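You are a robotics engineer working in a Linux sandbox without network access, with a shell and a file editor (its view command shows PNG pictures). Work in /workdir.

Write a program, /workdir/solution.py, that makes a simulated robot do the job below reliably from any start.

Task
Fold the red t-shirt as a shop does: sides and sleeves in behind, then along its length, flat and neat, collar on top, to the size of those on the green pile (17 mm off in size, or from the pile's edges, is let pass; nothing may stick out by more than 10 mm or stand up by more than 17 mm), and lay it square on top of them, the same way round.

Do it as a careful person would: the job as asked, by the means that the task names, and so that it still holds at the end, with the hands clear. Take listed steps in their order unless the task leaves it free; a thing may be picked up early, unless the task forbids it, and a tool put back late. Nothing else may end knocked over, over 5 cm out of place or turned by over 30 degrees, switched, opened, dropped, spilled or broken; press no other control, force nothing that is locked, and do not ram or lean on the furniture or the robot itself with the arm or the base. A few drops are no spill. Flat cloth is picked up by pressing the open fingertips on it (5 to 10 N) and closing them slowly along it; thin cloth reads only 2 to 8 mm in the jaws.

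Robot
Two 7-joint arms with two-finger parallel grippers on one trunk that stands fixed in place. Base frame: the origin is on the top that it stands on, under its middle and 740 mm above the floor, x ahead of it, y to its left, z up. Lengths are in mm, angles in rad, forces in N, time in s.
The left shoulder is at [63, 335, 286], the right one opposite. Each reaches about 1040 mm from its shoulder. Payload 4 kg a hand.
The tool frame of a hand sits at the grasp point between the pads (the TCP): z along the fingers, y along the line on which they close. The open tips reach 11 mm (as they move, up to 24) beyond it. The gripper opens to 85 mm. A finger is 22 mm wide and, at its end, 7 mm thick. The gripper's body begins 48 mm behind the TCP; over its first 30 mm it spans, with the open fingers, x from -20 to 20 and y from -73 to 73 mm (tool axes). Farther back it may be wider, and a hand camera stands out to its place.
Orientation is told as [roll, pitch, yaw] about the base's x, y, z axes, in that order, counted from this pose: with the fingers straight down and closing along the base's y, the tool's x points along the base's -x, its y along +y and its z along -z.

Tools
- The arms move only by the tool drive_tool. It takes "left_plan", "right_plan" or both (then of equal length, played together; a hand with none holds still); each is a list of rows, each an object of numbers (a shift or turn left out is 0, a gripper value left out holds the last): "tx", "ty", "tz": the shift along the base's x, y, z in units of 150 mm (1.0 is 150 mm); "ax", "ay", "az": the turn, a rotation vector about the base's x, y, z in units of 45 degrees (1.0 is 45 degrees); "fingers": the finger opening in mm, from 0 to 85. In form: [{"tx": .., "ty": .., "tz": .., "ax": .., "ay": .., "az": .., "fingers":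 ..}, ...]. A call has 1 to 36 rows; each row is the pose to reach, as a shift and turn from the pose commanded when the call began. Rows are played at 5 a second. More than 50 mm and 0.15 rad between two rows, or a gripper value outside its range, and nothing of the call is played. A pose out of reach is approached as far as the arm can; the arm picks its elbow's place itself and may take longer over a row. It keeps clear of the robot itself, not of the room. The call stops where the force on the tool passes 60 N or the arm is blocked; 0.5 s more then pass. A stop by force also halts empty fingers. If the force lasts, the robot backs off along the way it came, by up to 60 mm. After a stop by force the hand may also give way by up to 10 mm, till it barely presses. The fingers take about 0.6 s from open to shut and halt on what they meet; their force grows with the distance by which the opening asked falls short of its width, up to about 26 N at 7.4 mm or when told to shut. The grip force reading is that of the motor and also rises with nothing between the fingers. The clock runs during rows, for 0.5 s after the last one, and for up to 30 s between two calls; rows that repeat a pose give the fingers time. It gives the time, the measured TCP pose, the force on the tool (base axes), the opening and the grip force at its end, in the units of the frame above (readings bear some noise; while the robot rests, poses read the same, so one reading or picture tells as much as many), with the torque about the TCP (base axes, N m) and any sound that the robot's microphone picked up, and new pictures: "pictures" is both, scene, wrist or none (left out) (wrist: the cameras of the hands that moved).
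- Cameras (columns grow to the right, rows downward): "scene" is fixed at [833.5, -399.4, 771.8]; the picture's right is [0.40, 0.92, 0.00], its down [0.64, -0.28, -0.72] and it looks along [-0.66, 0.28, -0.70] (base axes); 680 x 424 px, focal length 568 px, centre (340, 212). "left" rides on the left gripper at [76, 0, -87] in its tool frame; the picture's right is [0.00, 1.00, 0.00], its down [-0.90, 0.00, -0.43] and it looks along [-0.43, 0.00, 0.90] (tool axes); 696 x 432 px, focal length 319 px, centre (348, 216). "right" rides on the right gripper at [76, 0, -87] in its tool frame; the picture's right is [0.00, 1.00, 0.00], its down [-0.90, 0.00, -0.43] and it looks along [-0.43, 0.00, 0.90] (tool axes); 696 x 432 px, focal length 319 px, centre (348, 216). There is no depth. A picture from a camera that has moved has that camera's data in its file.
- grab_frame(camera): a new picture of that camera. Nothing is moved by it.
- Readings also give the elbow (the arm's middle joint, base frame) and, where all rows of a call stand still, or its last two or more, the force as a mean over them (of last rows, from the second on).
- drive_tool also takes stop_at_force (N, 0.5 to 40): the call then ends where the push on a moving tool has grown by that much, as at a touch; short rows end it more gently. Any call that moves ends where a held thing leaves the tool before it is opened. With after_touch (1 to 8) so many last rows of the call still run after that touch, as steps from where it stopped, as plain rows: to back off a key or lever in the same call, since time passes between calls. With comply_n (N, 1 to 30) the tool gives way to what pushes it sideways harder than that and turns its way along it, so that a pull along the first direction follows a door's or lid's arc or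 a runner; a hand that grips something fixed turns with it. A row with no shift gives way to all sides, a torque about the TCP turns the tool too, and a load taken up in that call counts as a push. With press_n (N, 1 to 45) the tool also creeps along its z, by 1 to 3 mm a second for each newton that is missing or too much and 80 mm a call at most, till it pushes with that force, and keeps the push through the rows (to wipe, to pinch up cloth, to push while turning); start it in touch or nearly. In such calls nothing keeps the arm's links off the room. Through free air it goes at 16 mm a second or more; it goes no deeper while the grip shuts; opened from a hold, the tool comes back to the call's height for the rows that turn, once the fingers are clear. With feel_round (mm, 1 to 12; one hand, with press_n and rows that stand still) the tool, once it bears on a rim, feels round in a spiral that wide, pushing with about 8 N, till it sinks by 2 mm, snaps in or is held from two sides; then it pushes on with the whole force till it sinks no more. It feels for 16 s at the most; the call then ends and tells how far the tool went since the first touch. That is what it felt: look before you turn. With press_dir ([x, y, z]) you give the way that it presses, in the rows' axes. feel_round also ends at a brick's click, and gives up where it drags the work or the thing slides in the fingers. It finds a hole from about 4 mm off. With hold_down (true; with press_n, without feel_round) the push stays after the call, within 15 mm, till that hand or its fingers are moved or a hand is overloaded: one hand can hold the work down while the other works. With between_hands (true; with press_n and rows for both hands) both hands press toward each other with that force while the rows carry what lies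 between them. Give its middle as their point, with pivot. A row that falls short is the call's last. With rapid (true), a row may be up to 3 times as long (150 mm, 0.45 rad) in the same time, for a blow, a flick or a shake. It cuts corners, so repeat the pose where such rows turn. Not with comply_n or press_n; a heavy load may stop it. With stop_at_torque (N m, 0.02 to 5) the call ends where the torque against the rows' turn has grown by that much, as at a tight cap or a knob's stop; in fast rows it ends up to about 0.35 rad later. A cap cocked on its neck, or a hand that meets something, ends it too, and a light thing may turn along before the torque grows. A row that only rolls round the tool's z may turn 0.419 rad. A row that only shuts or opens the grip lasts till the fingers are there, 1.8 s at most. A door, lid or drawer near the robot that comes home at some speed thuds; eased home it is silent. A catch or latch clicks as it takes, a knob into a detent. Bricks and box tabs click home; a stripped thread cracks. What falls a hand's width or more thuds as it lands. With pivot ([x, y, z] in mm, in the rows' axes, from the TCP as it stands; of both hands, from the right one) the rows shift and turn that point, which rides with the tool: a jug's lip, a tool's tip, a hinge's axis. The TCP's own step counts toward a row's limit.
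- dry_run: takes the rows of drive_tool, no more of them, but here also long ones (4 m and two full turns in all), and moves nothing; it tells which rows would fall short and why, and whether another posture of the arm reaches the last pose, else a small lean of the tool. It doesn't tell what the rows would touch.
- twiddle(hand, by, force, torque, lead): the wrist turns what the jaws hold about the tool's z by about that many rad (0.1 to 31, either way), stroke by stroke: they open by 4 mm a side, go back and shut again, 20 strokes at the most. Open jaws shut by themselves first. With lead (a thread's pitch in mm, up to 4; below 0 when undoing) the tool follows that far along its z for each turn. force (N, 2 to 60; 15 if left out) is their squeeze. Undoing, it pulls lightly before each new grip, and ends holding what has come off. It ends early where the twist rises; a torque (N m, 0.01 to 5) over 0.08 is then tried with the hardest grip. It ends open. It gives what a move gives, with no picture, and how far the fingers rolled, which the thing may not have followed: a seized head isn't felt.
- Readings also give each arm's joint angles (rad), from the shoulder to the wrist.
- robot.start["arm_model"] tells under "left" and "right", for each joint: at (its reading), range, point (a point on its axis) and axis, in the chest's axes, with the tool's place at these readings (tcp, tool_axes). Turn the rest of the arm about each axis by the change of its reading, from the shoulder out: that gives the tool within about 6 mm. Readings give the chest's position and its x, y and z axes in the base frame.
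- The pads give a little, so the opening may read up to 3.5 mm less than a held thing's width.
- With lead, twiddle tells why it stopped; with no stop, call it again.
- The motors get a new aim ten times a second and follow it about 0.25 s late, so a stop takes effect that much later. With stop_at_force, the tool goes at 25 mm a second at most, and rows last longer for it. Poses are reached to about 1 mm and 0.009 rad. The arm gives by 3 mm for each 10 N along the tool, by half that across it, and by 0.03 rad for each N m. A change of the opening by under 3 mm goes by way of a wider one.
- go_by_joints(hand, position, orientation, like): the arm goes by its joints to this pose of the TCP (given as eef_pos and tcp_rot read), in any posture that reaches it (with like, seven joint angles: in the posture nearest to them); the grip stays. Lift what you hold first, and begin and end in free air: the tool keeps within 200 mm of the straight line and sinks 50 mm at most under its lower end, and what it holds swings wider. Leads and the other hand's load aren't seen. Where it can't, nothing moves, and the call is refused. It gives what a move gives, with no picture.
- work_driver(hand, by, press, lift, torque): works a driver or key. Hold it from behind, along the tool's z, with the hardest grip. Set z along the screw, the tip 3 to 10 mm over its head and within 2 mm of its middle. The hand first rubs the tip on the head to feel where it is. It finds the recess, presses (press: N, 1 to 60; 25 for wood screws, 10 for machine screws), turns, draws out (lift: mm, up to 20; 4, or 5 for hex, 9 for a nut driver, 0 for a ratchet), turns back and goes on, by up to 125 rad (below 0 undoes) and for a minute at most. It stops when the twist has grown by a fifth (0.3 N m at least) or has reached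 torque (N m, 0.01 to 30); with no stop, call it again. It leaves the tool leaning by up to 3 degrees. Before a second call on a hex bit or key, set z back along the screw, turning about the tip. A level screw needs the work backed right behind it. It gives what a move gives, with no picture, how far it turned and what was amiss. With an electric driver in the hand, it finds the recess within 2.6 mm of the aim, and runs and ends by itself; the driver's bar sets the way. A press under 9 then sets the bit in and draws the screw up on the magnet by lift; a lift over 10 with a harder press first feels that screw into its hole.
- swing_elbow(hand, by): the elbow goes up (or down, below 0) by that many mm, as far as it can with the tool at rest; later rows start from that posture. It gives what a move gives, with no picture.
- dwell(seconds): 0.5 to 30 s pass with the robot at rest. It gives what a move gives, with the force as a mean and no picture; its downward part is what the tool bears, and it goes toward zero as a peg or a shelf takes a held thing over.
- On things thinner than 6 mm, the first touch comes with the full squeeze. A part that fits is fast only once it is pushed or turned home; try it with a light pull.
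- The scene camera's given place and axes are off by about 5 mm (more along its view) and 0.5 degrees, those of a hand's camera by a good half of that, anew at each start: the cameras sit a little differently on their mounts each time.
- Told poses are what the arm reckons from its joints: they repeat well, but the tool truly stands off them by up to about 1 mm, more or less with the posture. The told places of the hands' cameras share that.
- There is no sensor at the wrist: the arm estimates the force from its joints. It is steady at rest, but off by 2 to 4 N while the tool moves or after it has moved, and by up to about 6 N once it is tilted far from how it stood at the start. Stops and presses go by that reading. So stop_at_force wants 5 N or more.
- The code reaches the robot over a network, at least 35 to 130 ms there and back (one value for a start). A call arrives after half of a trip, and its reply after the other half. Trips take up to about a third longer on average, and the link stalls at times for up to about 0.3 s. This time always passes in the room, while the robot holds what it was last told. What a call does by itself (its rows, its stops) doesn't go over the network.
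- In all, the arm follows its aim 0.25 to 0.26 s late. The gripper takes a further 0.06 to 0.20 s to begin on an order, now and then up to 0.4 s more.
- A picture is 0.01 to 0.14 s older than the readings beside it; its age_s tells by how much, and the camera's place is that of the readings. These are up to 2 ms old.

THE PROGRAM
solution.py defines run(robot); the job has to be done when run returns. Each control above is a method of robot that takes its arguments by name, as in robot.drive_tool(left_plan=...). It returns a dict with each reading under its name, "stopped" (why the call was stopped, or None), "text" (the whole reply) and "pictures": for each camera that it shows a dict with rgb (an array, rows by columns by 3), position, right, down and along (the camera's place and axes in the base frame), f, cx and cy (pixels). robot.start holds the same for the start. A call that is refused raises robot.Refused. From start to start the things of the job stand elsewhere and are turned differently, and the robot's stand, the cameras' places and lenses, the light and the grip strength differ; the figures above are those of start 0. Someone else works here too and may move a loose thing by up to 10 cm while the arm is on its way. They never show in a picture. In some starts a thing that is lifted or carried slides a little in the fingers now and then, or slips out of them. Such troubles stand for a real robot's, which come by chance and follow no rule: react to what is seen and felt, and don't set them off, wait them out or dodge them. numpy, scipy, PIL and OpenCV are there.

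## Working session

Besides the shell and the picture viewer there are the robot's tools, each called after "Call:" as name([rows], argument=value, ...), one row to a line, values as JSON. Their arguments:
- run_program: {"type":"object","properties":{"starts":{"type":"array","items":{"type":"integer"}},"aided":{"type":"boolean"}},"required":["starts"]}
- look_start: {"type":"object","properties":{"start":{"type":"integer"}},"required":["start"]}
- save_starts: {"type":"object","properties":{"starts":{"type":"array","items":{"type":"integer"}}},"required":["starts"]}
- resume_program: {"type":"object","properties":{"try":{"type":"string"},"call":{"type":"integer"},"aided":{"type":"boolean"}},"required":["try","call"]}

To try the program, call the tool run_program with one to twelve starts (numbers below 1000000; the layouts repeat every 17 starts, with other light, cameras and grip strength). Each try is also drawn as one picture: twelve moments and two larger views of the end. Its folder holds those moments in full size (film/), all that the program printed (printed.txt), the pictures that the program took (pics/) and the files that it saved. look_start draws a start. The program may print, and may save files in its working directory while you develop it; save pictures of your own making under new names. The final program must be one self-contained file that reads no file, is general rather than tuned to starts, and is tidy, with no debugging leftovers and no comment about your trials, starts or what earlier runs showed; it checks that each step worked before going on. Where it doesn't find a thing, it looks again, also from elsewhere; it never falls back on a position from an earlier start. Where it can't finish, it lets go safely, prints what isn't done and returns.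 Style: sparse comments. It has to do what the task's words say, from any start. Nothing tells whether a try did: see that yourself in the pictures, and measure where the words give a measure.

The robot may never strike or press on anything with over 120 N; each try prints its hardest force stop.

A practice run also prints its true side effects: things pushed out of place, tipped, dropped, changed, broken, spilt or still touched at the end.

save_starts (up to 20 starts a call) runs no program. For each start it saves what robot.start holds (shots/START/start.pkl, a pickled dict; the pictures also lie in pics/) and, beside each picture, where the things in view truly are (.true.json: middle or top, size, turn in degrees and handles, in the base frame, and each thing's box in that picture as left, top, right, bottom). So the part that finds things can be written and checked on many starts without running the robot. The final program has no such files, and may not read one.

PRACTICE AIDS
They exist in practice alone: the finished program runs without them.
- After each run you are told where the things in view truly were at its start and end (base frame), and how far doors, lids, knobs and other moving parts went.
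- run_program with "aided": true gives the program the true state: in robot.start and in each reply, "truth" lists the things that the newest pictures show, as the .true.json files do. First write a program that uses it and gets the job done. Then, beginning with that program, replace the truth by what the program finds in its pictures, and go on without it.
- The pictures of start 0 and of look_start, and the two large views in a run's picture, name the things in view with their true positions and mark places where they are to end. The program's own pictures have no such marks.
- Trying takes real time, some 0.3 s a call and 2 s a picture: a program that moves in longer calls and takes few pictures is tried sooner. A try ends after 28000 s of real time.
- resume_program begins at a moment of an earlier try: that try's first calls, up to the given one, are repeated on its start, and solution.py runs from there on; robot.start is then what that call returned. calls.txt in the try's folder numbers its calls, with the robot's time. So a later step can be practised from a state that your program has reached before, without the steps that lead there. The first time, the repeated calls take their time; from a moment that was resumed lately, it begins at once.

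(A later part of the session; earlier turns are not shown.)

```bash
cd /workdir; cat dev/p2_see.py; cat dev/p3_exp.py; cat dev/wrap.py; cat dev/build.sh; cat dev/t1.py
```

```text
# ---------------------------------------------------------------- pictures

ORIGIN = np.array([-20, -640])      # base x, y of a map's first row and column; 1 mm a cell
SHAPE = (660, 1100)
FINGER = np.array([(112, 258), (150, 258), (205, 310), (260, 352), (360, 370), (360, 440), (140, 440), (96, 305)])


def project(picture, points):
    v = np.asarray(points, float) - picture["position"]
    depth = np.maximum(v @ np.asarray(picture["along"]), 1e-3)
    return (picture["cx"] + picture["f"] * (v @ np.asarray(picture["right"])) / depth,
            picture["cy"] + picture["f"] * (v @ np.asarray(picture["down"])) / depth, depth)


def cells(mask):
    return np.argwhere(mask) + ORIGIN


def largest(mask):
    count, labels, stats, _ = cv2.connectedComponentsWithStats(mask.astype(np.uint8))
    return labels == 1 + np.argmax(stats[1:, 4]) if count > 1 else mask.astype(bool)


def disc(radius):
    return cv2.getStructuringElement(cv2.MORPH_ELLIPSE, (2 * radius + 1,) * 2)


def opened(mask, radius):
    return cv2.morphologyEx(mask.astype(np.uint8), cv2.MORPH_OPEN, disc(radius)).astype(bool)


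class Map:
    """A picture laid out on the level plane at height z."""

    def __init__(self, picture, z, hidden=None):
        self.picture, self.z = picture, z
        x, y = np.meshgrid(*(o + np.arange(n) for o, n in zip(ORIGIN, SHAPE)), indexing="ij")
        u, v, _ = project(picture, np.stack([x, y, np.full(SHAPE, z)], -1))
        u, v = (np.clip(w - 0.5, -9, 2000).astype(np.float32) for w in (u, v))
        rgb = cv2.GaussianBlur(np.asarray(picture["rgb"], np.float32), (0, 0), 0.7)
        self.rgb = cv2.remap(rgb, u, v, cv2.INTER_LINEAR)
        free = np.ones(rgb.shape[:2], np.uint8) if hidden is None else 1 - hidden
        self.seen = cv2.remap(free, u, v, cv2.INTER_NEAREST).astype(bool)

    def red(self):
        r, g, b = self.rgb.transpose(2, 0, 1)
        return (r > 1.5 * g + 4) & (r > 1.45 * b + 4) & (g - b < 0.25 * (r - b))

    def shirt(self):
        return ndimage.binary_fill_holes(largest(opened(self.red(), 2)))


class Job(Rig):
    def look(self, hand, xy, z, yaws=(180,), plane=5.0, fixed=()):
        paths = [[self.reachable(hand, pose(xy, z, yaw, -20 * unit(yaw), 85))] for yaw in yaws]
        self.approach({hand: paths}, fixed)
        self.move({hand: changed(self.pose[hand], width=85), "rows": 2}, pictures="wrist")
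        return Map(self.reply["pictures"][hand], plane)

    def approach(self, options, fixed=()):
        """Chooses among the paths and takes the free hands to their beginning; an idle hand stays or gets out of the way."""
        n = len(next(iter(options.values()))[0])
        idle = [h for h in HANDS if h not in options]
        trial = dict(options, **{h: [[self.pose[h]] * n] for h in idle})
        clear, chosen = self.choose(trial, list(fixed) + idle)
        if idle and idle[0] not in fixed and clear < 25:
            trial[idle[0]] = [[self.rest(idle[0])[0]] * n]
            clear, chosen = self.choose(trial, fixed)
            idle = []
        print("approach clear %.0f" % clear, chosen)
        if clear < -12:
            raise Trouble("out of reach")
        paths = {h: trial[h][chosen[h][0]] for h in trial}
        self.travel({h: (paths[h][0], chosen[h][1]) for h in paths if h not in fixed and h not in idle})
        return {h: paths[h] for h in options}

    def pinch(self, spots, press=1.0):
        self.move({h: changed(p, z=p[2] + 45) for h, p in spots.items()}, {**{h: changed(p, z=p[2] + 45) for h, p in spots.items()}, "rows": 1}, pictures="wrist")
        self.move({h: changed(p, z=p[2] + 8) for h, p in spots.items()}, {h: changed(p, z=p[2] - press) for h, p in spots.items()})
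        self.move({**{h: changed(p, z=p[2] - press + 2, width=0) for h, p in spots.items()}, "rows": 5},
                  {**{h: changed(p, z=p[2] - press + 3, width=0) for h, p in spots.items()}, "rows": 2})

    def release(self, hands, away=None):
        self.move({**{h: changed(self.pose[h], z=self.pose[h][2] + 1, width=45) for h in hands}, "rows": 2},
                  {**{h: changed(self.pose[h], z=self.pose[h][2] + 2, width=45) for h in hands}, "rows": 1},
                  {h: self.reachable(h, changed(self.pose[h], z=CLEAR, width=45)) for h in hands})

    def survey(self):
        return self.look("right", (310, -200), 510)


def tip_of(mask, score):
    pts = cells(mask)
    tip = pts[np.argmax(score(pts))]
    u = tip - pts[norm(pts - tip) < 45].mean(0)
    return tip, u / norm(u)


def run(robot):
    g = Job(robot)
    var = robot.var
    view = g.survey()
    heap = opened(view.shirt(), 15)
    c = cells(heap).mean(0)
    tip, u = tip_of(heap, lambda p: norm(p - c) * (1 if var != 5 else ((p - c)[:, 1] < 0)))
    print("tip", tip, u)
    at = tip - 18 * u
    paths = []
    for yaw in (nearest(heading(u), 180, 180) + k for k in (0, 180, -180)):
        end = nearest(90, yaw + nearest(-90 - heading(u), 0), 180)
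        for end in (end, end - 180):
            paths.append([g.reachable("right", p, a) for p, a in ((pose(at, CLEAR, yaw, width=44), yaw), (pose(at, 0, yaw, width=44), yaw), (pose(at + [40, 0], 140, yaw), None),
                      (pose((340, -45), 490, end, (0, 20)), None), (pose((345, -70), 400, end, (0, 20)), None), (pose((400, -490), 35, end, (0, 15)), None))])
    path = g.approach({"right": paths})["right"]
    g.pinch({"right": path[1]})
    g.move({"right": path[2]}, {"right": path[3]}, {"right": path[3], "rows": 2}, *({"right": p} for p in path[4:]))
    view = g.look("left", (390, -90), 280, yaws=(180, 90), fixed=["right"])
    hand = g.pose["right"][:2]
    tip, u = tip_of(view.shirt(), lambda p: norm(p - hand))
    if var in (3, 4):
        h2 = np.array(robot.shirt()["own_corners"][1][:2])
        tip, u = tip_of(view.shirt(), lambda p: p[:, 1] - 2 * norm(p - h2))
    at = tip - 18 * u
    span = norm(np.r_[at, 0] - g.pose["right"][:3]) + (10 if var in (1, 4) else 0)
    print("tip", tip, u, "span", span)
    yc = -170
    stations = [(400, 300), (490, 370), (480, 290), (220, 45)] if var != 2 else [(300, 300), (230, 370), (230, 290), (490, 45)]
    def side(h, yaw):
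        s = 1 if h == "left" else -1
        return [g.reachable(h, pose((x, yc + s * span / 2), z, yaw, (0, -s * 20))) for x, z in stations]
    left = [[pose(at, CLEAR, yaw, width=44), pose(at, 0, yaw, width=44), pose(at, 60, yaw)] + side("left", nearest(90, yaw, 180)) for yaw in (nearest(heading(u), 90, 180), nearest(heading(u), 270, 180))]
    right = [[g.pose["right"]] * 2 + [changed(g.pose["right"], z=70)] + side("right", g.pose["right"][3])]
    paths = g.approach({"left": left, "right": right}, ["right"])
    g.pinch({"left": paths["left"][1]})
    marks = [{h: paths[h][i] for h in HANDS} for i in range(2, 7)]
    g.move(*marks[:3], pictures="both")
    g.move(*marks[3:])
    g.release(HANDS)
    view = g.survey()
    own = np.array(robot.shirt()["own_corners"])[:, :2]
    print("hem", norm(own[0] - own[1]))
    if norm(own[0] - own[1]) < 270:
        return
    e = (own[1] - own[0]) / norm(own[1] - own[0])
    up = np.array([-e[1], e[0]]); up *= np.sign((cells(view.shirt()).mean(0) - own[0]) @ up)
    grab = {"right": own[0] + 14 * e + 4 * up, "left": own[1] - 14 * e + 4 * up}
    span = norm(grab["left"] - grab["right"])
    stations = [((340, -80), 420, 60), ((260, -15), 430, 20), ((260, -15), 385, 15), ((345, -200), 190, 15), ((345, -385), 10, 15)]
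    opts = {}
    for h in HANDS:
        s = 1 if h == "left" else -1
        opts[h] = []
        for yaw in (nearest(heading(e), 180, 180) + k for k in (0, 180, -180)):
            path = [g.reachable(h, pose(grab[h], z, yaw, width=w), heading(e)) for z, w in ((CLEAR, 36), (0, 36), (70, 0))]
            path[2][:2] += 50 * up
            path += [g.reachable(h, pose(np.array(c) + s * span / 2 * unit(a), z, yaw + a - heading(e))) for c, z, a in stations]
            opts[h].append(path)
    paths = g.approach(opts)
    g.pinch({h: paths[h][1] for h in HANDS})
    marks = [{h: paths[h][i] for h in HANDS} for i in range(2, 8)]
    g.move(*marks[:3], pictures="both")
    g.move(*marks[3:], pictures="both")
    g.release(HANDS)
    view = g.survey()
    g.look("right", (300, -120), 250)
import os, sys, time, json, pickle, traceback
import numpy as np
np.set_printoptions(precision=1, suppress=True, linewidth=200)
class Logged:
    def __init__(self, robot, var):
        self._r, self.var, self.start, self.Refused = robot, var, robot.start, robot.Refused
        self.t0 = time.time(); self.n = 0; self.truth = {}; self.note(robot.start)
    def note(self, r):
        for th in r.get("truth") or []:
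            self.truth[th["name"]] = th
    def shirt(self):
        return self.truth["red t-shirt"]
    def __getattr__(self, name):
        f = getattr(self._r, name)
        def call(**kw):
            r = f(**kw); self.n += 1; self.note(r)
            if name == "dry_run": print("#%d dry" % self.n, r["text"]); return r
            hands = [h for h in ("left", "right") if h + "_plan" in kw or kw.get("hand") == h]
            s = "#%d %s t%.1f r%.0f" % (self.n, name[:5], r.get("time", 0), time.time() - self.t0)
            for h in hands:
                s += " | %s %s F%s w%.1f/%.0f" % (h[0], np.round(r[h + "_eef_pos"]).astype(int).tolist(), np.round(r[h + "_force"]).astype(int).tolist(), r[h + "_width"], r[h + "_finger_force"])
            if r.get("pictures"): s += " pics:" + ",".join(r["pictures"])
            if r.get("stopped"): s += " STOPPED " + r["stopped"]
            for line in r.get("text", "").split("\n"):
                if "leant" in line or "out of reach" in line or ("sound" in line) or "heard" in line or "would" in line or "left the" in line: s += " !! " + line
            print(s)
            th = [t for t in r.get("truth") or [] if t["name"] == "red t-shirt"]
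            if th and str(th) != getattr(self, "_last", None) and any(r[h + "_width"] < 20 or r[h + "_eef_pos"][2] < 170 for h in hands):
                self._last = str(th); t = th[0]
                print("      T", np.array(t.get("own_corners", []), int).tolist(), "neck", t.get("neck"), "top", t.get("top_z"), "open", t.get("lies_open"), {k: v for k, v in t.items() if k not in ("own_corners", "neck", "top_z", "lies_open", "name", "corners", "centre")})
            sys.stdout.flush()
            return r
        return call
def wrapped(run, robot, variants):
    s = int(os.getcwd().split("start")[-1].split("_")[0]) if "start" in os.getcwd() else getattr(robot, "s", 0)
    out = sys.stdout
    if "start" in os.getcwd(): sys.stdout = open("log.txt", "w")
    try:
        run(Logged(robot, variants.get(s, 0)))
    except Exception:
        traceback.print_exc(file=sys.stdout); print(traceback.format_exc()[-300:], file=out)
    finally:
        sys.stdout.flush(); sys.stdout = out
#!/bin/bash
# usage: build.sh "variants dict" parts...
v="$1"; shift
cd /workdir/dev; cat "$@" > /workdir/solution.py
cat >> /workdir/solution.py <<EOT


_run = run
def run(robot):
    import sys
    sys.path.insert(0, "/workdir/dev")
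    from wrap import wrapped
    wrapped(_run, robot, $v)
EOT
from mock import *
import solution
def scene(m,p):
    th=[t for t in m.truth if t['name'].startswith('red')][0]
    if m.opens>=2:
        th['own_corners']=[[470,-320,0],[470,-20,0],[0,0,0],[0,0,0]] if int(sys.argv[1])!=12 else [[230,-320,0],[230,-20,0],[0,0,0],[0,0,0]]
        return draw(p,[(np.array([[470,-320],[470,-20],[220,0],[220,-360]]) if int(sys.argv[1])!=12 else np.array([[230,-320],[230,-20],[480,0],[480,-360]]),3,(180,50,50))])
    if m.w['right']==0: return draw(p,[(np.array([[400,-490],[330,-200],[370,-90],[430,-200]]),3,(180,50,50))])
    return draw(p,[(np.array(th['corners'])[:,:2],3,(180,50,50))])
solution.run(Mock(int(sys.argv[1]),scene))
```

```bash
cd /workdir; cat dev/mock.py; cat dev/mont.py
```

```text
import pickle, json, numpy as np, sys, cv2
sys.path.insert(0, "/workdir")
from kin import *
class Refused(Exception): pass
class Mock:
    """kinematics only; pictures are flat polygons drawn on the table by a script"""
    Refused = Refused
    def __init__(self, s, scene=None):
        self.s = s; self.scene = scene; self.npic = 0
        self.start = pickle.load(open(f"/workdir/shots/{s}/start.pkl", "rb"))
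        self.truth = self.start["truth"] = json.load(open(f"/workdir/shots/{s}/pics/000_scene.true.json"))["things"]
        self.arm = {h: Arm(self.start, h) for h in ("left", "right")}
        self.q = {h: np.array(self.start[h + "_joint angles"]) for h in self.arm}
        self.cmd = {h: self.arm[h].fk(self.q[h])[:2] for h in self.arm}
        self.t = 0; self.w = {h: 85 for h in self.arm}; self.opens = 0
    def cam(self, h):
        x, R, _, _ = self.arm[h].fk(self.q[h])
        return dict(position=x + R @ [76, 0, -87], right=R @ [0, 1, 0], down=R @ [-.9024, 0, -.4308], along=R @ [-.4308, 0, .9024], f=318.8, cx=348., cy=216.)
    def reply(self, cams=()):
        r = dict(self.start); r["time"] = self.t; r["text"] = ""
        for h in self.arm:
            x, R, P, A = self.arm[h].fk(self.q[h])
            r[h + "_eef_pos"] = x; r[h + "_tcp_rot"] = Rot.from_matrix(R @ R0).as_euler("xyz"); r[h + "_joint angles"] = self.q[h].tolist(); r[h+"_width"]=max(3.5,self.w[h])
            if P[3, 1] > 372 or P[5, 1] > 385: print("   !! WALL", h, P[3], P[5])
        r["pictures"] = {}
        for c in cams:
            p = self.cam(c); p["rgb"] = self.scene(self, p); r["pictures"][c] = p
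        r["truth"] = self.truth
        return r
    def drive_tool(self, left_plan=None, right_plan=None, rapid=False, pictures=None, **kw):
        for h, plan in (("left", left_plan), ("right", right_plan)):
            if not plan: continue
            assert len(plan) <= 36
            p0, Ra = self.cmd[h]; pl, Rl = p0, Ra
            for i, row in enumerate(plan):
                p = p0 + 150 * np.array([row.get(k, 0) for k in ("tx", "ty", "tz")])
                R = Rot.from_rotvec(np.pi / 4 * np.array([row.get(k, 0) for k in ("ax", "ay", "az")])).as_matrix() @ Ra
                k = 3 if rapid else 1
                assert np.linalg.norm(p - pl) <= 50 * k and np.linalg.norm(Rot.from_matrix(R @ Rl.T).as_rotvec()) <= .15 * k, (h, i, p - pl)
                pl, Rl = p, R
                self.q[h], e, f = self.arm[h].ik(p, R, self.q[h])
                w = row.get("fingers", self.w[h])
                if self.w[h] == 0 and w > 0: self.opens += 1
                self.w[h] = w
                if e > 2 or f > .02: print("   !! short", h, i, p, round(e), round(f, 2), np.round(self.q[h], 2).tolist())
                P = self.arm[h].fk(self.q[h])[2]
                if P[3, 1] > 372 or P[5, 1] > 385: print("   !! WALL", h, P[3], P[5])
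            self.cmd[h] = p, R
        self.t += .6 + .2 * len(left_plan or right_plan)
        return self.reply([h for h, p in (("left", left_plan), ("right", right_plan)) if p] if pictures else ())
    def go_by_joints(self, hand, position, orientation, like):
        R = Rot.from_euler("xyz", orientation).as_matrix() @ R0
        q, e, f = self.arm[hand].ik(np.array(position), R, like)
        self.t += 1.2 + 1.5 * np.abs(q - self.q[hand]).max(); self.q[hand] = q; self.cmd[hand] = np.array(position), R
        return self.reply()
    def grab_frame(self, camera): self.t += .1; return self.reply([camera])
    def dwell(self, seconds): self.t += seconds; return self.reply()
def draw(p, polys):
    im = np.full((432, 696, 3), 150, np.uint8)
    for poly, z, col in polys:
        v = np.c_[poly, np.full(len(poly), z)] - p["position"]; d = np.maximum(v @ p["along"], 1)
        uv = np.c_[p["cx"] + p["f"] * (v @ p["right"]) / d, p["cy"] + p["f"] * (v @ p["down"]) / d]
        cv2.fillPoly(im, [np.clip(uv, -1e4, 1e4).round().astype(np.int32)], col)
    return im
import sys
from PIL import Image, ImageDraw
def mont(files, out, cols=2, scale=1.0):
    ims=[Image.open(f).convert('RGB') for f in files]
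    w=int(max(i.width for i in ims)*scale); h=int(max(i.height for i in ims)*scale)
    rows=(len(ims)+cols-1)//cols
    W=Image.new('RGB',(w*cols,h*rows))
    for k,(i,f) in enumerate(zip(ims,files)):
        i=i.resize((int(i.width*scale),int(i.height*scale)),Image.LANCZOS)
        ImageDraw.Draw(i).text((3,3),f.split('/')[-1],fill=(255,255,0))
        W.paste(i,(w*(k%cols),h*(k//cols)))
    W.save(out)
if __name__=='__main__':
    mont(sys.argv[3:],'/tmp/m.png',int(sys.argv[1]),float(sys.argv[2]))
```

```bash
cd /workdir/dev; sed -i 's/((345, -200), 190, 15), ((345, -385), 10, 15)\]/((365, -200), 190, 15), ((375, -290), 100, 15), ((365, -385), 10, 15)]/; s/for i in range(2, 8)\]/for i in range(2, 9)]/' p3_exp.py; ./build.sh "{7:0, 4:1, 12:2, 6:3, 9:4, 16:5, 2:0, 14:1}" p1_motion.py p2_see.py p3_exp.py; for s in 7 4 12 6 9 16 2 14; do echo "== $s"; python3 t1.py $s 2>&1 | grep -E "!!|clear|Error|Trouble" | cut -c1-110 | head -12; done
```

```text
== 7
approach clear 89 {'right': (0, array([ 0.8, -0.2,  0. ,  1.4,  0.2,  1.7, -0.7])), 'left': (0, array([ 0.3,  
approach clear 38 {'right': (0, array([ 1.3,  0.2,  0. ,  2.2, -0. ,  0.7, -1.6])), 'left': (0, array([ 0.3,  
approach clear 57 {'left': (1, array([ 0.7,  0.4,  0. ,  1.5, -0.3,  1.1,  0.9])), 'right': (0, array([-0.2,  
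approach clear 18 {'left': (0, array([1. , 0.7, 0. , 1.4, 0. , 1.1, 0.5])), 'right': (0, array([-0.2,  0.7,  0
approach clear 58 {'right': (0, array([ 0.8, -0.2,  0. ,  1.4,  0.2,  1.7, -0.7])), 'left': (0, array([ 0.8,  
approach clear 27 {'left': (0, array([0.7, 0.7, 0. , 1.4, 0. , 1.1, 0.8])), 'right': (1, array([-0.7,  0.9, -1
approach clear 51 {'right': (0, array([ 0.8, -0.2,  0. ,  1.4,  0.2,  1.7, -0.7])), 'left': (0, array([ 0.9,  
approach clear 77 {'right': (0, array([ 1. , -0.1,  0. ,  2.1,  0.4,  1. , -1.2])), 'left': (0, array([ 0.3,  
== 4
approach clear 89 {'right': (0, array([ 0.8, -0.2,  0. ,  1.4,  0.2,  1.7, -0.7])), 'left': (0, array([ 0.4,  
approach clear 78 {'right': (0, array([ 1.2,  0.4,  0. ,  2. , -0. ,  0.8, -1.9])), 'left': (0, array([ 0.4,  
approach clear 96 {'left': (1, array([ 0.7,  0.4,  0. ,  1.5, -0.3,  1.1,  0.9])), 'right': (0, array([-0.4,  
approach clear 23 {'left': (0, array([ 1. ,  0.7,  0. ,  1.4, -0. ,  1.1,  0.5])), 'right': (0, array([-0.4,  
approach clear 65 {'right': (0, array([ 0.8, -0.2,  0. ,  1.4,  0.2,  1.7, -0.7])), 'left': (0, array([ 0.8,  
approach clear 27 {'left': (0, array([ 0.7,  0.7,  0. ,  1.4, -0. ,  1.1,  0.8])), 'right': (1, array([-0.7,  
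approach clear 51 {'right': (0, array([ 0.8, -0.2,  0. ,  1.4,  0.2,  1.7, -0.7])), 'left': (0, array([ 0.9,  
approach clear 77 {'right': (0, array([ 1. , -0.1,  0. ,  2.1,  0.4,  1. , -1.2])), 'left': (0, array([ 0.3,  
== 12
approach clear 89 {'right': (0, array([ 0.8, -0.2,  0. ,  1.4,  0.2,  1.7, -0.7])), 'left': (0, array([ 0.5,  
approach clear 34 {'right': (1, array([ 1.2,  0.4,  0. ,  2. , -0. ,  0.8, -1.8])), 'left': (0, array([ 0.5,  
approach clear 104 {'left': (1, array([ 0.7,  0.4,  0. ,  1.5, -0.3,  1.1,  0.9])), 'right': (0, array([-0.2, 
approach clear 20 {'left': (0, array([ 0.7,  0.7, -0.5,  1.4,  0.3,  1.1,  0.2])), 'right': (0, array([-0.2,  
approach clear 33 {'right': (0, array([ 0.8, -0.2,  0. ,  1.4,  0.2,  1.7, -0.7])), 'left': (0, array([ 0. ,  
approach clear -19 {'left': (0, array([ 1.1,  0.4,  0. ,  1.9, -0. ,  0.8,  0.4])), 'right': (1, array([-0.4, 
    raise Trouble("out of reach")
solution.Trouble: out of reach
    raise Trouble("out of reach")
solution.Trouble: out of reach
== 6
approach clear 89 {'right': (0, array([ 0.8, -0.2,  0. ,  1.4,  0.2,  1.7, -0.7])), 'left': (0, array([ 0.7,  
approach clear 77 {'right': (0, array([ 1. ,  0.4,  0. ,  2. , -0. ,  0.8, -1.4])), 'left': (0, array([ 0.3,  
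approach clear 110 {'left': (0, array([ 1.1,  0.4,  0. ,  1.4,  0.3,  1.2, -1.2])), 'right': (0, array([-0.4, 
approach clear 21 {'left': (0, array([ 1. ,  0.7, -0. ,  1.4,  0. ,  1.1,  0.6])), 'right': (0, array([-0.4,  
approach clear 58 {'right': (0, array([ 0.8, -0.2,  0. ,  1.4,  0.2,  1.7, -0.7])), 'left': (0, array([ 0.8,  
approach clear 27 {'left': (0, array([ 0.7,  0.7, -0. ,  1.4,  0. ,  1.1,  0.8])), 'right': (1, array([-0.7,  
approach clear 50 {'right': (0, array([ 0.8, -0.2,  0. ,  1.4,  0.2,  1.7, -0.7])), 'left': (0, array([ 0.9,  
approach clear 77 {'right': (0, array([ 1. , -0.1,  0. ,  2.1,  0.4,  1. , -1.2])), 'left': (0, array([ 0.3,  
== 9
approach clear 88 {'right': (0, array([ 0.8, -0.2,  0. ,  1.4,  0.2,  1.7, -0.7])), 'left': (0, array([ 0.4,  
approach clear 41 {'right': (1, array([ 1.2,  0.4,  0. ,  1.9, -0. ,  0.8, -2. ])), 'left': (0, array([ 0.4,  
approach clear 104 {'left': (1, array([ 0.7,  0.4,  0. ,  1.5, -0.3,  1.1,  0.9])), 'right': (0, array([-0.2, 
approach clear 22 {'left': (0, array([ 1. ,  0.7, -0. ,  1.4,  0. ,  1.1,  0.5])), 'right': (0, array([-0.2,  
approach clear 66 {'right': (0, array([ 0.8, -0.2,  0. ,  1.4,  0.2,  1.7, -0.7])), 'left': (0, array([ 0.8,  
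approach clear 27 {'left': (0, array([ 0.7,  0.7, -0. ,  1.4,  0. ,  1.1,  0.8])), 'right': (1, array([-0.7,  
approach clear 51 {'right': (0, array([ 0.8, -0.2,  0. ,  1.4,  0.2,  1.7, -0.7])), 'left': (0, array([ 0.9,  
approach clear 77 {'right': (0, array([ 1. , -0.1,  0. ,  2.1,  0.4,  1. , -1.2])), 'left': (0, array([ 0.3,  
== 16
approach clear 89 {'right': (0, array([ 0.8, -0.2,  0. ,  1.4,  0.2,  1.7, -0.7])), 'left': (0, array([ 0.6,  
approach clear 31 {'right': (0, array([-0.6,  0.3, -1.1,  2.2,  0.4,  0.8,  0.7])), 'left': (0, array([ 0.6,  
approach clear 104 {'left': (1, array([ 0.7,  0.4,  0. ,  1.5, -0.3,  1.1,  0.9])), 'right': (0, array([-1.2, 
approach clear 27 {'left': (0, array([1. , 0.7, 0. , 1.4, 0. , 1.1, 0.5])), 'right': (0, array([-1.2,  0.9, -0
approach clear 58 {'right': (0, array([ 0.8, -0.2,  0. ,  1.4,  0.2,  1.7, -0.7])), 'left': (0, array([ 0.8,  
approach clear 27 {'left': (0, array([0.7, 0.7, 0. , 1.4, 0. , 1.1, 0.8])), 'right': (1, array([-0.7,  0.9, -1
approach clear 51 {'right': (0, array([ 0.8, -0.2,  0. ,  1.4,  0.2,  1.7, -0.7])), 'left': (0, array([ 0.9,  
approach clear 77 {'right': (0, array([ 1. , -0.1,  0. ,  2.1,  0.4,  1. , -1.2])), 'left': (0, array([ 0.3,  
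== 2
approach clear 89 {'right': (0, array([ 0.8, -0.2,  0. ,  1.4,  0.2,  1.7, -0.7])), 'left': (0, array([ 0.8,  
approach clear 25 {'right': (0, array([ 1.3,  0.1,  0. ,  2.3, -0. ,  0.7, -1.8])), 'left': (0, array([ 0.3,  
approach clear 69 {'left': (0, array([ 1.1,  0.4,  0. ,  1.4,  0.3,  1.2, -1.2])), 'right': (0, array([-0.3,  
approach clear 19 {'left': (0, array([1. , 0.7, 0. , 1.4, 0. , 1.1, 0.5])), 'right': (0, array([-0.3,  0.7,  0
approach clear 58 {'right': (0, array([ 0.8, -0.2,  0. ,  1.4,  0.2,  1.7, -0.7])), 'left': (0, array([ 0.8,  
approach clear 27 {'left': (0, array([0.7, 0.7, 0. , 1.4, 0. , 1.1, 0.8])), 'right': (1, array([-0.7,  0.9, -1
approach clear 51 {'right': (0, array([ 0.8, -0.2,  0. ,  1.4,  0.2,  1.7, -0.7])), 'left': (0, array([ 0.9,  
approach clear 77 {'right': (0, array([ 1. , -0.1,  0. ,  2.1,  0.4,  1. , -1.2])), 'left': (0, array([ 0.3,  
== 14
approach clear 74 {'right': (0, array([ 0.8, -0.2,  0. ,  1.4,  0.2,  1.7, -0.7])), 'left': (0, array([ 0.2,  
approach clear 74 {'right': (0, array([ 1.2,  0.4,  0. ,  1.9, -0. ,  0.8, -2.2])), 'left': (0, array([ 0.2,  
approach clear 104 {'left': (1, array([ 0.7,  0.4,  0. ,  1.5, -0.3,  1.1,  0.9])), 'right': (0, array([-0.4, 
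approach clear 24 {'left': (0, array([ 1. ,  0.7,  0. ,  1.4, -0. ,  1.1,  0.5])), 'right': (0, array([-0.4,  
approach clear 65 {'right': (0, array([ 0.8, -0.2,  0. ,  1.4,  0.2,  1.7, -0.7])), 'left': (0, array([ 0.8,  
approach clear 27 {'left': (0, array([ 0.7,  0.7,  0. ,  1.4, -0. ,  1.1,  0.8])), 'right': (1, array([-0.7,  
approach clear 51 {'right': (0, array([ 0.8, -0.2,  0. ,  1.4,  0.2,  1.7, -0.7])), 'left': (0, array([ 0.9,  
approach clear 77 {'right': (0, array([ 1. , -0.1,  0. ,  2.1,  0.4,  1. , -1.2])), 'left': (0, array([ 0.3,  
```

Call:
run_program(starts=[7,4,12,6,9,16,2,14], aided=true)

```text
start 7: the program ran to its end; ended at 68 s after 18 calls; force stops 0; side effects: none; picture: runs/007_start7/film.png
truly, at the start (base frame, mm): red t-shirt middle [233.0, -70.0, 26.0], its own corners (two of the hem, then the upper outer ends) [[214.0, -71.0, 1.0], [268.0, -110.0, 1.0], [303.0, -134.0, 5.0], [143.0, -30.0, 1.0]], the middle of its top edge [280.0, -175.0, 1.0], 24% lying open; folded t-shirt middle [268.0, 183.0, 31.0], turned 74.0 degrees; folded t-shirt middle [258.0, 182.0, 10.0], turned 71.0 degrees; battery cover middle [147.0, -550.0, 16.0], turned 180.0 degrees
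truly, at the end (base frame, mm): red t-shirt middle [237.0, -154.0, 18.0], its own corners (two of the hem, then the upper outer ends) [[254.0, -135.0, 5.0], [226.0, 56.0, 2.0], [228.0, 40.0, 4.0], [225.0, -362.0, 7.0]], the middle of its top edge [275.0, -166.0, 2.0], 34% lying open; folded t-shirt middle [268.0, 183.0, 31.0], turned 74.0 degrees; folded t-shirt middle [258.0, 182.0, 10.0], turned 71.0 degrees

start 4: the program ran to its end; ended at 57 s after 18 calls; force stops 0; side effects: none; picture: runs/007_start4/film.png
truly, at the start (base frame, mm): red t-shirt middle [257.0, -45.0, 26.0], its own corners (two of the hem, then the upper outer ends) [[240.0, -37.0, 1.0], [272.0, -96.0, 1.0], [292.0, -133.0, 5.0], [194.0, 31.0, 1.0]], the middle of its top edge [253.0, -160.0, 1.0], 24% lying open; folded t-shirt middle [328.0, 141.0, 31.0], turned 73.0 degrees; folded t-shirt middle [319.0, 139.0, 10.0], turned 70.0 degrees
truly, at the end (base frame, mm): red t-shirt middle [272.0, -212.0, 10.0], its own corners (two of the hem, then the upper outer ends) [[210.0, 55.0, 3.0], [433.0, -84.0, 2.0], [324.0, -314.0, 1.0], [349.0, -223.0, 1.0]], the middle of its top edge [208.0, -385.0, 9.0], 52% lying open; folded t-shirt middle [328.0, 141.0, 31.0], turned 73.0 degrees; folded t-shirt middle [319.0, 139.0, 10.0], turned 70.0 degrees

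start 12: the program ran to its end; ended at 55 s after 18 calls; force stops 0; side effects: none; picture: runs/007_start12/film.png
truly, at the start (base frame, mm): red t-shirt middle [273.0, -43.0, 26.0], its own corners (two of the hem, then the upper outer ends) [[255.0, -38.0, 1.0], [292.0, -93.0, 1.0], [316.0, -128.0, 5.0], [202.0, 26.0, 1.0]], the middle of its top edge [281.0, -158.0, 1.0], 24% lying open; folded t-shirt middle [273.0, 222.0, 31.0], turned 90.0 degrees; folded t-shirt middle [263.0, 220.0, 10.0], turned 87.0 degrees; battery cover middle [147.0, -550.0, 16.0], turned 180.0 degrees
truly, at the end (base frame, mm): red t-shirt middle [446.0, -217.0, 8.0], its own corners (two of the hem, then the upper outer ends) [[507.0, 54.0, -6.0], [290.0, -101.0, 2.0], [400.0, -355.0, 13.0], [312.0, -233.0, 11.0]], the middle of its top edge [499.0, -377.0, 17.0], 50% lying open; folded t-shirt middle [273.0, 222.0, 31.0], turned 90.0 degrees; folded t-shirt middle [263.0, 220.0, 10.0], turned 87.0 degrees

start 6: the program ran to its end; ended at 82 s after 19 calls; force stops 0; side effects: none; picture: runs/007_start6/film.png
truly, at the start (base frame, mm): red t-shirt middle [349.0, -46.0, 26.0], its own corners (two of the hem, then the upper outer ends) [[330.0, -45.0, 1.0], [380.0, -90.0, 1.0], [412.0, -117.0, 5.0], [264.0, 4.0, 1.0]], the middle of its top edge [384.0, -155.0, 1.0], 24% lying open; folded t-shirt middle [375.0, 181.0, 31.0], turned 66.0 degrees; folded t-shirt middle [366.0, 176.0, 10.0], turned 63.0 degrees; battery cover middle [197.0, -550.0, 16.0], turned 180.0 degrees
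truly, at the end (base frame, mm): red t-shirt middle [236.0, -159.0, 16.0], its own corners (two of the hem, then the upper outer ends) [[318.0, -157.0, 3.0], [180.0, 53.0, 6.0], [254.0, 35.0, 1.0], [229.0, -364.0, 4.0]], the middle of its top edge [289.0, -182.0, 8.0], 39% lying open; folded t-shirt middle [375.0, 181.0, 31.0], turned 66.0 degrees; folded t-shirt middle [366.0, 176.0, 10.0], turned 63.0 degrees

start 9: the program ran to its end; ended at 54 s after 18 calls; force stops 0; side effects: none; picture: runs/007_start9/film.png
truly, at the start (base frame, mm): red t-shirt middle [282.0, -39.0, 26.0], its own corners (two of the hem, then the upper outer ends) [[265.0, -30.0, 1.0], [291.0, -92.0, 1.0], [308.0, -130.0, 5.0], [226.0, 42.0, 1.0]], the middle of its top edge [267.0, -153.0, 1.0], 24% lying open; folded t-shirt middle [324.0, 226.0, 31.0], turned 85.0 degrees; folded t-shirt middle [314.0, 228.0, 10.0], turned 82.0 degrees
truly, at the end (base frame, mm): red t-shirt middle [289.0, -212.0, 13.0], its own corners (two of the hem, then the upper outer ends) [[269.0, -140.0, 2.0], [225.0, 30.0, 9.0], [466.0, -100.0, 1.0], [218.0, -388.0, 22.0]], the middle of its top edge [372.0, -291.0, 2.0], 50% lying open; folded t-shirt middle [324.0, 226.0, 31.0], turned 85.0 degrees; folded t-shirt middle [314.0, 228.0, 10.0], turned 82.0 degrees

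start 16: the program ran to its end; ended at 105 s after 33 calls; force stops 0; side effects: none; picture: runs/007_start16/film.png
truly, at the start (base frame, mm): red t-shirt middle [324.0, -161.0, 26.0], its own corners (two of the hem, then the upper outer ends) [[305.0, -160.0, 1.0], [353.0, -206.0, 1.0], [384.0, -235.0, 5.0], [240.0, -108.0, 1.0]], the middle of its top edge [355.0, -272.0, 1.0], 24% lying open; folded t-shirt middle [345.0, 271.0, 31.0], turned 85.0 degrees; folded t-shirt middle [335.0, 274.0, 10.0], turned 82.0 degrees
truly, at the end (base frame, mm): red t-shirt middle [330.0, -173.0, 7.0], its own corners (two of the hem, then the upper outer ends) [[231.0, -419.0, 5.0], [497.0, -348.0, 9.0], [473.0, -17.0, 20.0], [96.0, -96.0, 3.0]], the middle of its top edge [326.0, -60.0, 2.0], 86% lying open; folded t-shirt middle [345.0, 271.0, 31.0], turned 85.0 degrees; folded t-shirt middle [335.0, 274.0, 10.0], turned 82.0 degrees

start 2: the program ran to its end; ended at 78 s after 20 calls; force stops 0; side effects: none; picture: runs/007_start2/film.png
truly, at the start (base frame, mm): red t-shirt middle [228.0, -146.0, 26.0], its own corners (two of the hem, then the upper outer ends) [[209.0, -142.0, 1.0], [251.0, -194.0, 1.0], [277.0, -227.0, 5.0], [152.0, -82.0, 1.0]], the middle of its top edge [244.0, -260.0, 1.0], 24% lying open
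truly, at the end (base frame, mm): red t-shirt middle [299.0, -189.0, 7.0], its own corners (two of the hem, then the upper outer ends) [[346.0, -153.0, 1.0], [209.0, 57.0, 2.0], [512.0, -76.0, 6.0], [221.0, -370.0, 8.0]], the middle of its top edge [419.0, -317.0, 2.0], 69% lying open; folded t-shirt middle [314.0, 271.0, 31.0], turned 80.0 degrees; folded t-shirt middle [304.0, 273.0, 10.0], turned 77.0 degrees

start 14: the program ran to its end; ended at 69 s after 20 calls; force stops 0; side effects: none; picture: runs/007_start14/film.png
truly, at the start (base frame, mm): red t-shirt middle [250.0, -44.0, 26.0], its own corners (two of the hem, then the upper outer ends) [[235.0, -32.0, 1.0], [247.0, -98.0, 1.0], [255.0, -139.0, 5.0], [213.0, 47.0, 1.0]], the middle of its top edge [210.0, -153.0, 1.0], 24% lying open; folded t-shirt middle [308.0, 216.0, 31.0], turned 121.0 degrees; folded t-shirt middle [302.0, 211.0, 10.0], turned 118.0 degrees
truly, at the end (base frame, mm): red t-shirt middle [307.0, -188.0, 7.0], its own corners (two of the hem, then the upper outer ends) [[363.0, -165.0, 3.0], [212.0, 58.0, 6.0], [511.0, -66.0, 8.0], [226.0, -385.0, 16.0]], the middle of its top edge [427.0, -311.0, 5.0], 67% lying open; folded t-shirt middle [308.0, 216.0, 31.0], turned 121.0 degrees; folded t-shirt middle [302.0, 211.0, 10.0], turned 118.0 degrees
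```

```bash
cd /workdir/runs; for s in 7 4 12 6 9 16 2 14; do ls 007_start$s/pics | grep png | tr '\n' ' '; echo; done; cat 007_start16/log.txt | cut -c1-220
```

```text
000_left.png 000_right.png 000_scene.png 003_right.png 006_right.png 014_left.png 016_left.png 021_left.png 021_right.png 021_scene.png 026_right.png 
000_left.png 000_right.png 000_scene.png 003_right.png 006_right.png 013_left.png 015_left.png 019_left.png 019_right.png 019_scene.png 025_right.png 
000_left.png 000_right.png 000_scene.png 003_right.png 006_right.png 014_left.png 017_left.png 021_left.png 021_right.png 021_scene.png 026_right.png 
000_left.png 000_right.png 000_scene.png 003_right.png 007_right.png 015_left.png 019_left.png 023_left.png 023_right.png 023_scene.png 029_right.png 
000_left.png 000_right.png 000_scene.png 003_right.png 006_right.png 014_left.png 016_left.png 020_left.png 020_right.png 020_scene.png 025_right.png 
000_left.png 000_right.png 000_scene.png 003_right.png 006_right.png 014_left.png 017_left.png 021_left.png 021_right.png 021_scene.png 026_right.png 032_left.png 032_right.png 036_left.png 036_right.png 036_scene.png 037_left.png 037_right.png 037_scene.png 043_right.png 047_right.png 
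000_left.png 000_right.png 000_scene.png 003_right.png 008_right.png 017_left.png 020_left.png 024_left.png 024_right.png 024_scene.png 030_right.png 
000_left.png 000_right.png 000_scene.png 004_right.png 007_right.png 015_left.png 017_left.png 021_left.png 021_right.png 021_scene.png 027_right.png 
approach clear 89 {'right': (0, array([ 0.8, -0.2,  0. ,  1.4,  0.2,  1.7, -0.7])), 'left': (0, array([ 0.6,  0.4, -0.1,  1.1,  0. ,  1.6,  2.5]))}
#1 go_by t9.5 r5 | r [302, -200, 532] F[0, -1, 0] w85.0/0
#2 drive t10.6 r7 | r [302, -200, 532] F[1, -1, 0] w85.0/0 pics:right
tip [ 395 -276] [ 0.6 -0.8]
approach clear 46 {'right': (0, array([ 0.2,  0.3,  0. ,  2.1, -0. ,  0.8, -1.1])), 'left': (0, array([ 0.6,  0.4, -0.1,  1.1,  0. ,  1.6,  2.5]))}
#3 go_by t15.3 r10 | r [384, -262, 154] F[1, -1, 0] w85.0/0
      T [[305, -160, 1], [353, -206, 1], [384, -235, 5], [240, -108, 1]] neck [355.0, -272.0, 1.0] top 73.0 open 0.24 {}
#4 drive t16.5 r12 | r [383, -262, 69] F[-1, -1, 0] w44.1/0 pics:right
#5 drive t17.6 r16 | r [384, -262, 25] F[0, -2, 5] w44.5/1
      T [[305, -160, 1], [353, -206, 1], [383, -235, 1], [240, -108, 1]] neck [355.0, -277.0, 1.0] top 71.0 open 0.24 {}
#6 drive t20.5 r32 | r [383, -262, 28] F[-1, -1, 4] w4.7/15
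      T [[305, -160, 1], [353, -206, 1], [381, -236, 1], [240, -109, 1]] neck [371.0, -264.0, 1.0] top 70.0 open 0.23 {}
#7 drive t27.7 r74 | r [400, -495, 58] F[-1, -1, 0] w4.7/14
      T [[298, -69, 4], [328, -143, 2], [383, -345, 1], [314, -241, 1]] neck [388.0, -480.0, 14.0] top 62.0 open 0.37 {}
approach clear 104 {'left': (1, array([ 0.7,  0.4,  0. ,  1.5, -0.3,  1.1,  0.9])), 'right': (0, array([-0.4,  0.7,  0.3,  1.9, -0.5,  0.8, -0.5]))}
#8 go_by t33.0 r107 | l [390, -82, 302] F[-1, 1, 1] w85.0/0
#9 drive t34.1 r115 | l [390, -82, 302] F[-1, 1, 1] w85.0/0 pics:left
tip [295 -67] [-0.5  0.8] span 420.2267608736753
approach clear 24 {'left': (0, array([ 1. ,  0.6,  0. ,  1.6, -0. ,  1. , -0. ])), 'right': (0, array([-0.4,  0.7,  0.3,  1.9, -0.5,  0.8, -0.5]))}
#10 go_by t38.1 r142 | l [304, -82, 154] F[-1, 0, 1] w85.0/0
#11 drive t39.4 r152 | l [304, -82, 69] F[-2, 2, 0] w44.9/0 pics:left
#12 drive t40.5 r160 | l [305, -83, 24] F[0, 0, 4] w44.9/0
      T [[298, -68, 3], [328, -143, 2], [383, -345, 1], [314, -241, 1]] neck [388.0, -480.0, 14.0] top 62.0 open 0.37 {}
#13 drive t43.7 r181 | l [305, -82, 26] F[0, 1, 2] w3.1/20
      T [[295, -65, 9], [327, -143, 2], [383, -345, 1], [314, -241, 1]] neck [388.0, -480.0, 14.0] top 62.0 open 0.36 {}
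#14 drive t47.5 r209 | l [490, 48, 392] F[-1, 0, -1] w3.1/21 | r [490, -388, 392] F[0, -1, -1] w4.7/14 pics:scene,right,left
      T [[489, 61, 370], [510, -90, 125], [481, -342, 217], [476, -208, 164]] neck [492.0, -380.0, 348.0] top 396.0 open 0.17 {}
#15 drive t50.3 r226 | l [220, 47, 69] F[-1, 0, 0] w3.1/20 | r [223, -390, 67] F[0, -1, 0] w4.7/14
      T [[220, 61, 47], [456, -94, 2], [332, -353, 1], [362, -201, 1]] neck [226.0, -384.0, 29.0] top 74.0 open 0.51 {}
#16 drive t53.1 r234 | l [221, 46, 154] F[-1, 1, 0] w45.2/0 | r [223, -389, 151] F[0, 0, -1] w44.9/0
      T [[217, 62, 3], [456, -94, 2], [332, -354, 1], [362, -201, 1]] neck [205.0, -386.0, 2.0] top 51.0 open 0.57 {}
approach clear 68 {'right': (0, array([ 0.8, -0.2,  0. ,  1.4,  0.2,  1.7, -0.7])), 'left': (0, array([ 0.6,  0.2, -0.3,  2.3, -0.3,  0.5,  0.9]))}
#17 go_by t56.7 r237 | r [302, -200, 533] F[2, -1, -1] w44.9/0
#18 drive t58.2 r239 | r [302, -200, 533] F[0, 0, -1] w84.6/0 pics:right
hem 285.40672732085346
approach clear 14 {'left': (0, array([ 0.8,  0.7,  0. ,  1.3,  0. ,  1.1, -0.3])), 'right': (0, array([ 1.2,  0.4,  0. ,  1.8, -0. ,  0.9, -1.7]))}
#19 go_by t63.0 r242 | l [520, 190, 324] F[-2, 1, 0] w45.2/0
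#20 go_by t66.9 r245 | r [227, 51, 154] F[0, -1, 0] w84.6/0
#21 go_by t69.1 r247 | l [442, -90, 154] F[-1, 1, 1] w45.2/0
#22 drive t70.4 r249 | l [442, -89, 69] F[-2, 1, -1] w35.9/0 | r [227, 51, 69] F[0, 0, 1] w35.9/0 pics:right,left
#23 drive t71.5 r251 | l [443, -90, 25] F[-1, 2, 4] w36.3/1 | r [227, 52, 26] F[0, -2, 9] w36.7/2
      T [[215, 62, 6], [457, -95, 2], [332, -354, 1], [362, -201, 1]] neck [205.0, -386.0, 2.0] top 51.0 open 0.56 {}
#24 drive t74.8 r269 | l [442, -89, 26] F[-1, 1, 2] w2.3/22 | r [227, 52, 28] F[0, -1, 5] w2.0/22
      T [[220, 56, 3], [455, -95, 1], [332, -354, 1], [363, -195, 1]] neck [206.0, -383.0, 2.0] top 50.0 open 0.58 {}
#25 drive t79.7 r291 | l [381, 29, 454] F[-2, 1, -1] w2.3/22 | r [139, -59, 454] F[1, -3, -1] w2.0/22 pics:scene,right,left
      T [[129, -61, 429], [391, 35, 429], [435, 71, 84], [85, -84, 75]] neck [291.0, -18.0, 14.0] top 445.0 open 0.16 {}
#26 drive t83.4 r306 | l [485, -345, 33] F[-2, 1, 0] w2.3/22 | r [245, -420, 33] F[0, 0, 0] w2.0/22 pics:scene,right,left
      T [[231, -419, 10], [501, -347, 11], [473, -18, 20], [96, -96, 3]] neck [326.0, -60.0, 2.0] top 36.0 open 0.85 {}
#27 drive t86.3 r313 | l [485, -344, 153] F[-1, 2, 0] w45.6/0 | r [245, -421, 153] F[-1, -1, -1] w44.9/0
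      T [[231, -419, 5], [497, -348, 9], [473, -17, 20], [96, -96, 3]] neck [326.0, -60.0, 2.0] top 36.0 open 0.86 {}
approach clear 38 {'right': (0, array([ 0.8, -0.2,  0. ,  1.4,  0.2,  1.7, -0.7])), 'left': (0, array([ 1.1,  1.1,  0.2,  0.7, -0.2,  1. , -1.2]))}
#28 go_by t89.0 r315 | r [440, -500, 304] F[0, -1, -2] w44.9/0
#29 go_by t94.2 r318 | r [302, -199, 533] F[0, -1, -1] w44.9/0
#30 drive t95.9 r320 | r [302, -199, 533] F[-1, -1, -1] w84.6/0 pics:right
approach clear 77 {'right': (0, array([ 1. , -0.1,  0. ,  2.1,  0.4,  1. , -1.2])), 'left': (0, array([ 0.3,  0.4,  0. ,  1.3, -0. ,  1.5,  0.2]))}
#31 go_by t101.0 r322 | l [520, 190, 324] F[-2, -1, 0] w45.6/0
#32 go_by t104.0 r324 | r [292, -120, 272] F[1, -1, -1] w84.6/0
#33 drive t105.1 r325 | r [292, -120, 272] F[0, 0, -1] w84.6/0 pics:right
```

```bash
cd /workdir/runs; python3 ../dev/mont.py 3 0.75 007_start7/pics/026_right.png 007_start4/pics/025_right.png 007_start12/pics/026_right.png 007_start6/pics/029_right.png 007_start9/pics/025_right.png 007_start16/pics/026_right.png 007_start2/pics/030_right.png 007_start14/pics/027_right.png; cp /tmp/m.png /tmp/m1.png; python3 ../dev/mont.py 2 1 007_start16/pics/{021_scene,036_scene,043_right,047_right}.png
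```

```text
(no output)
```

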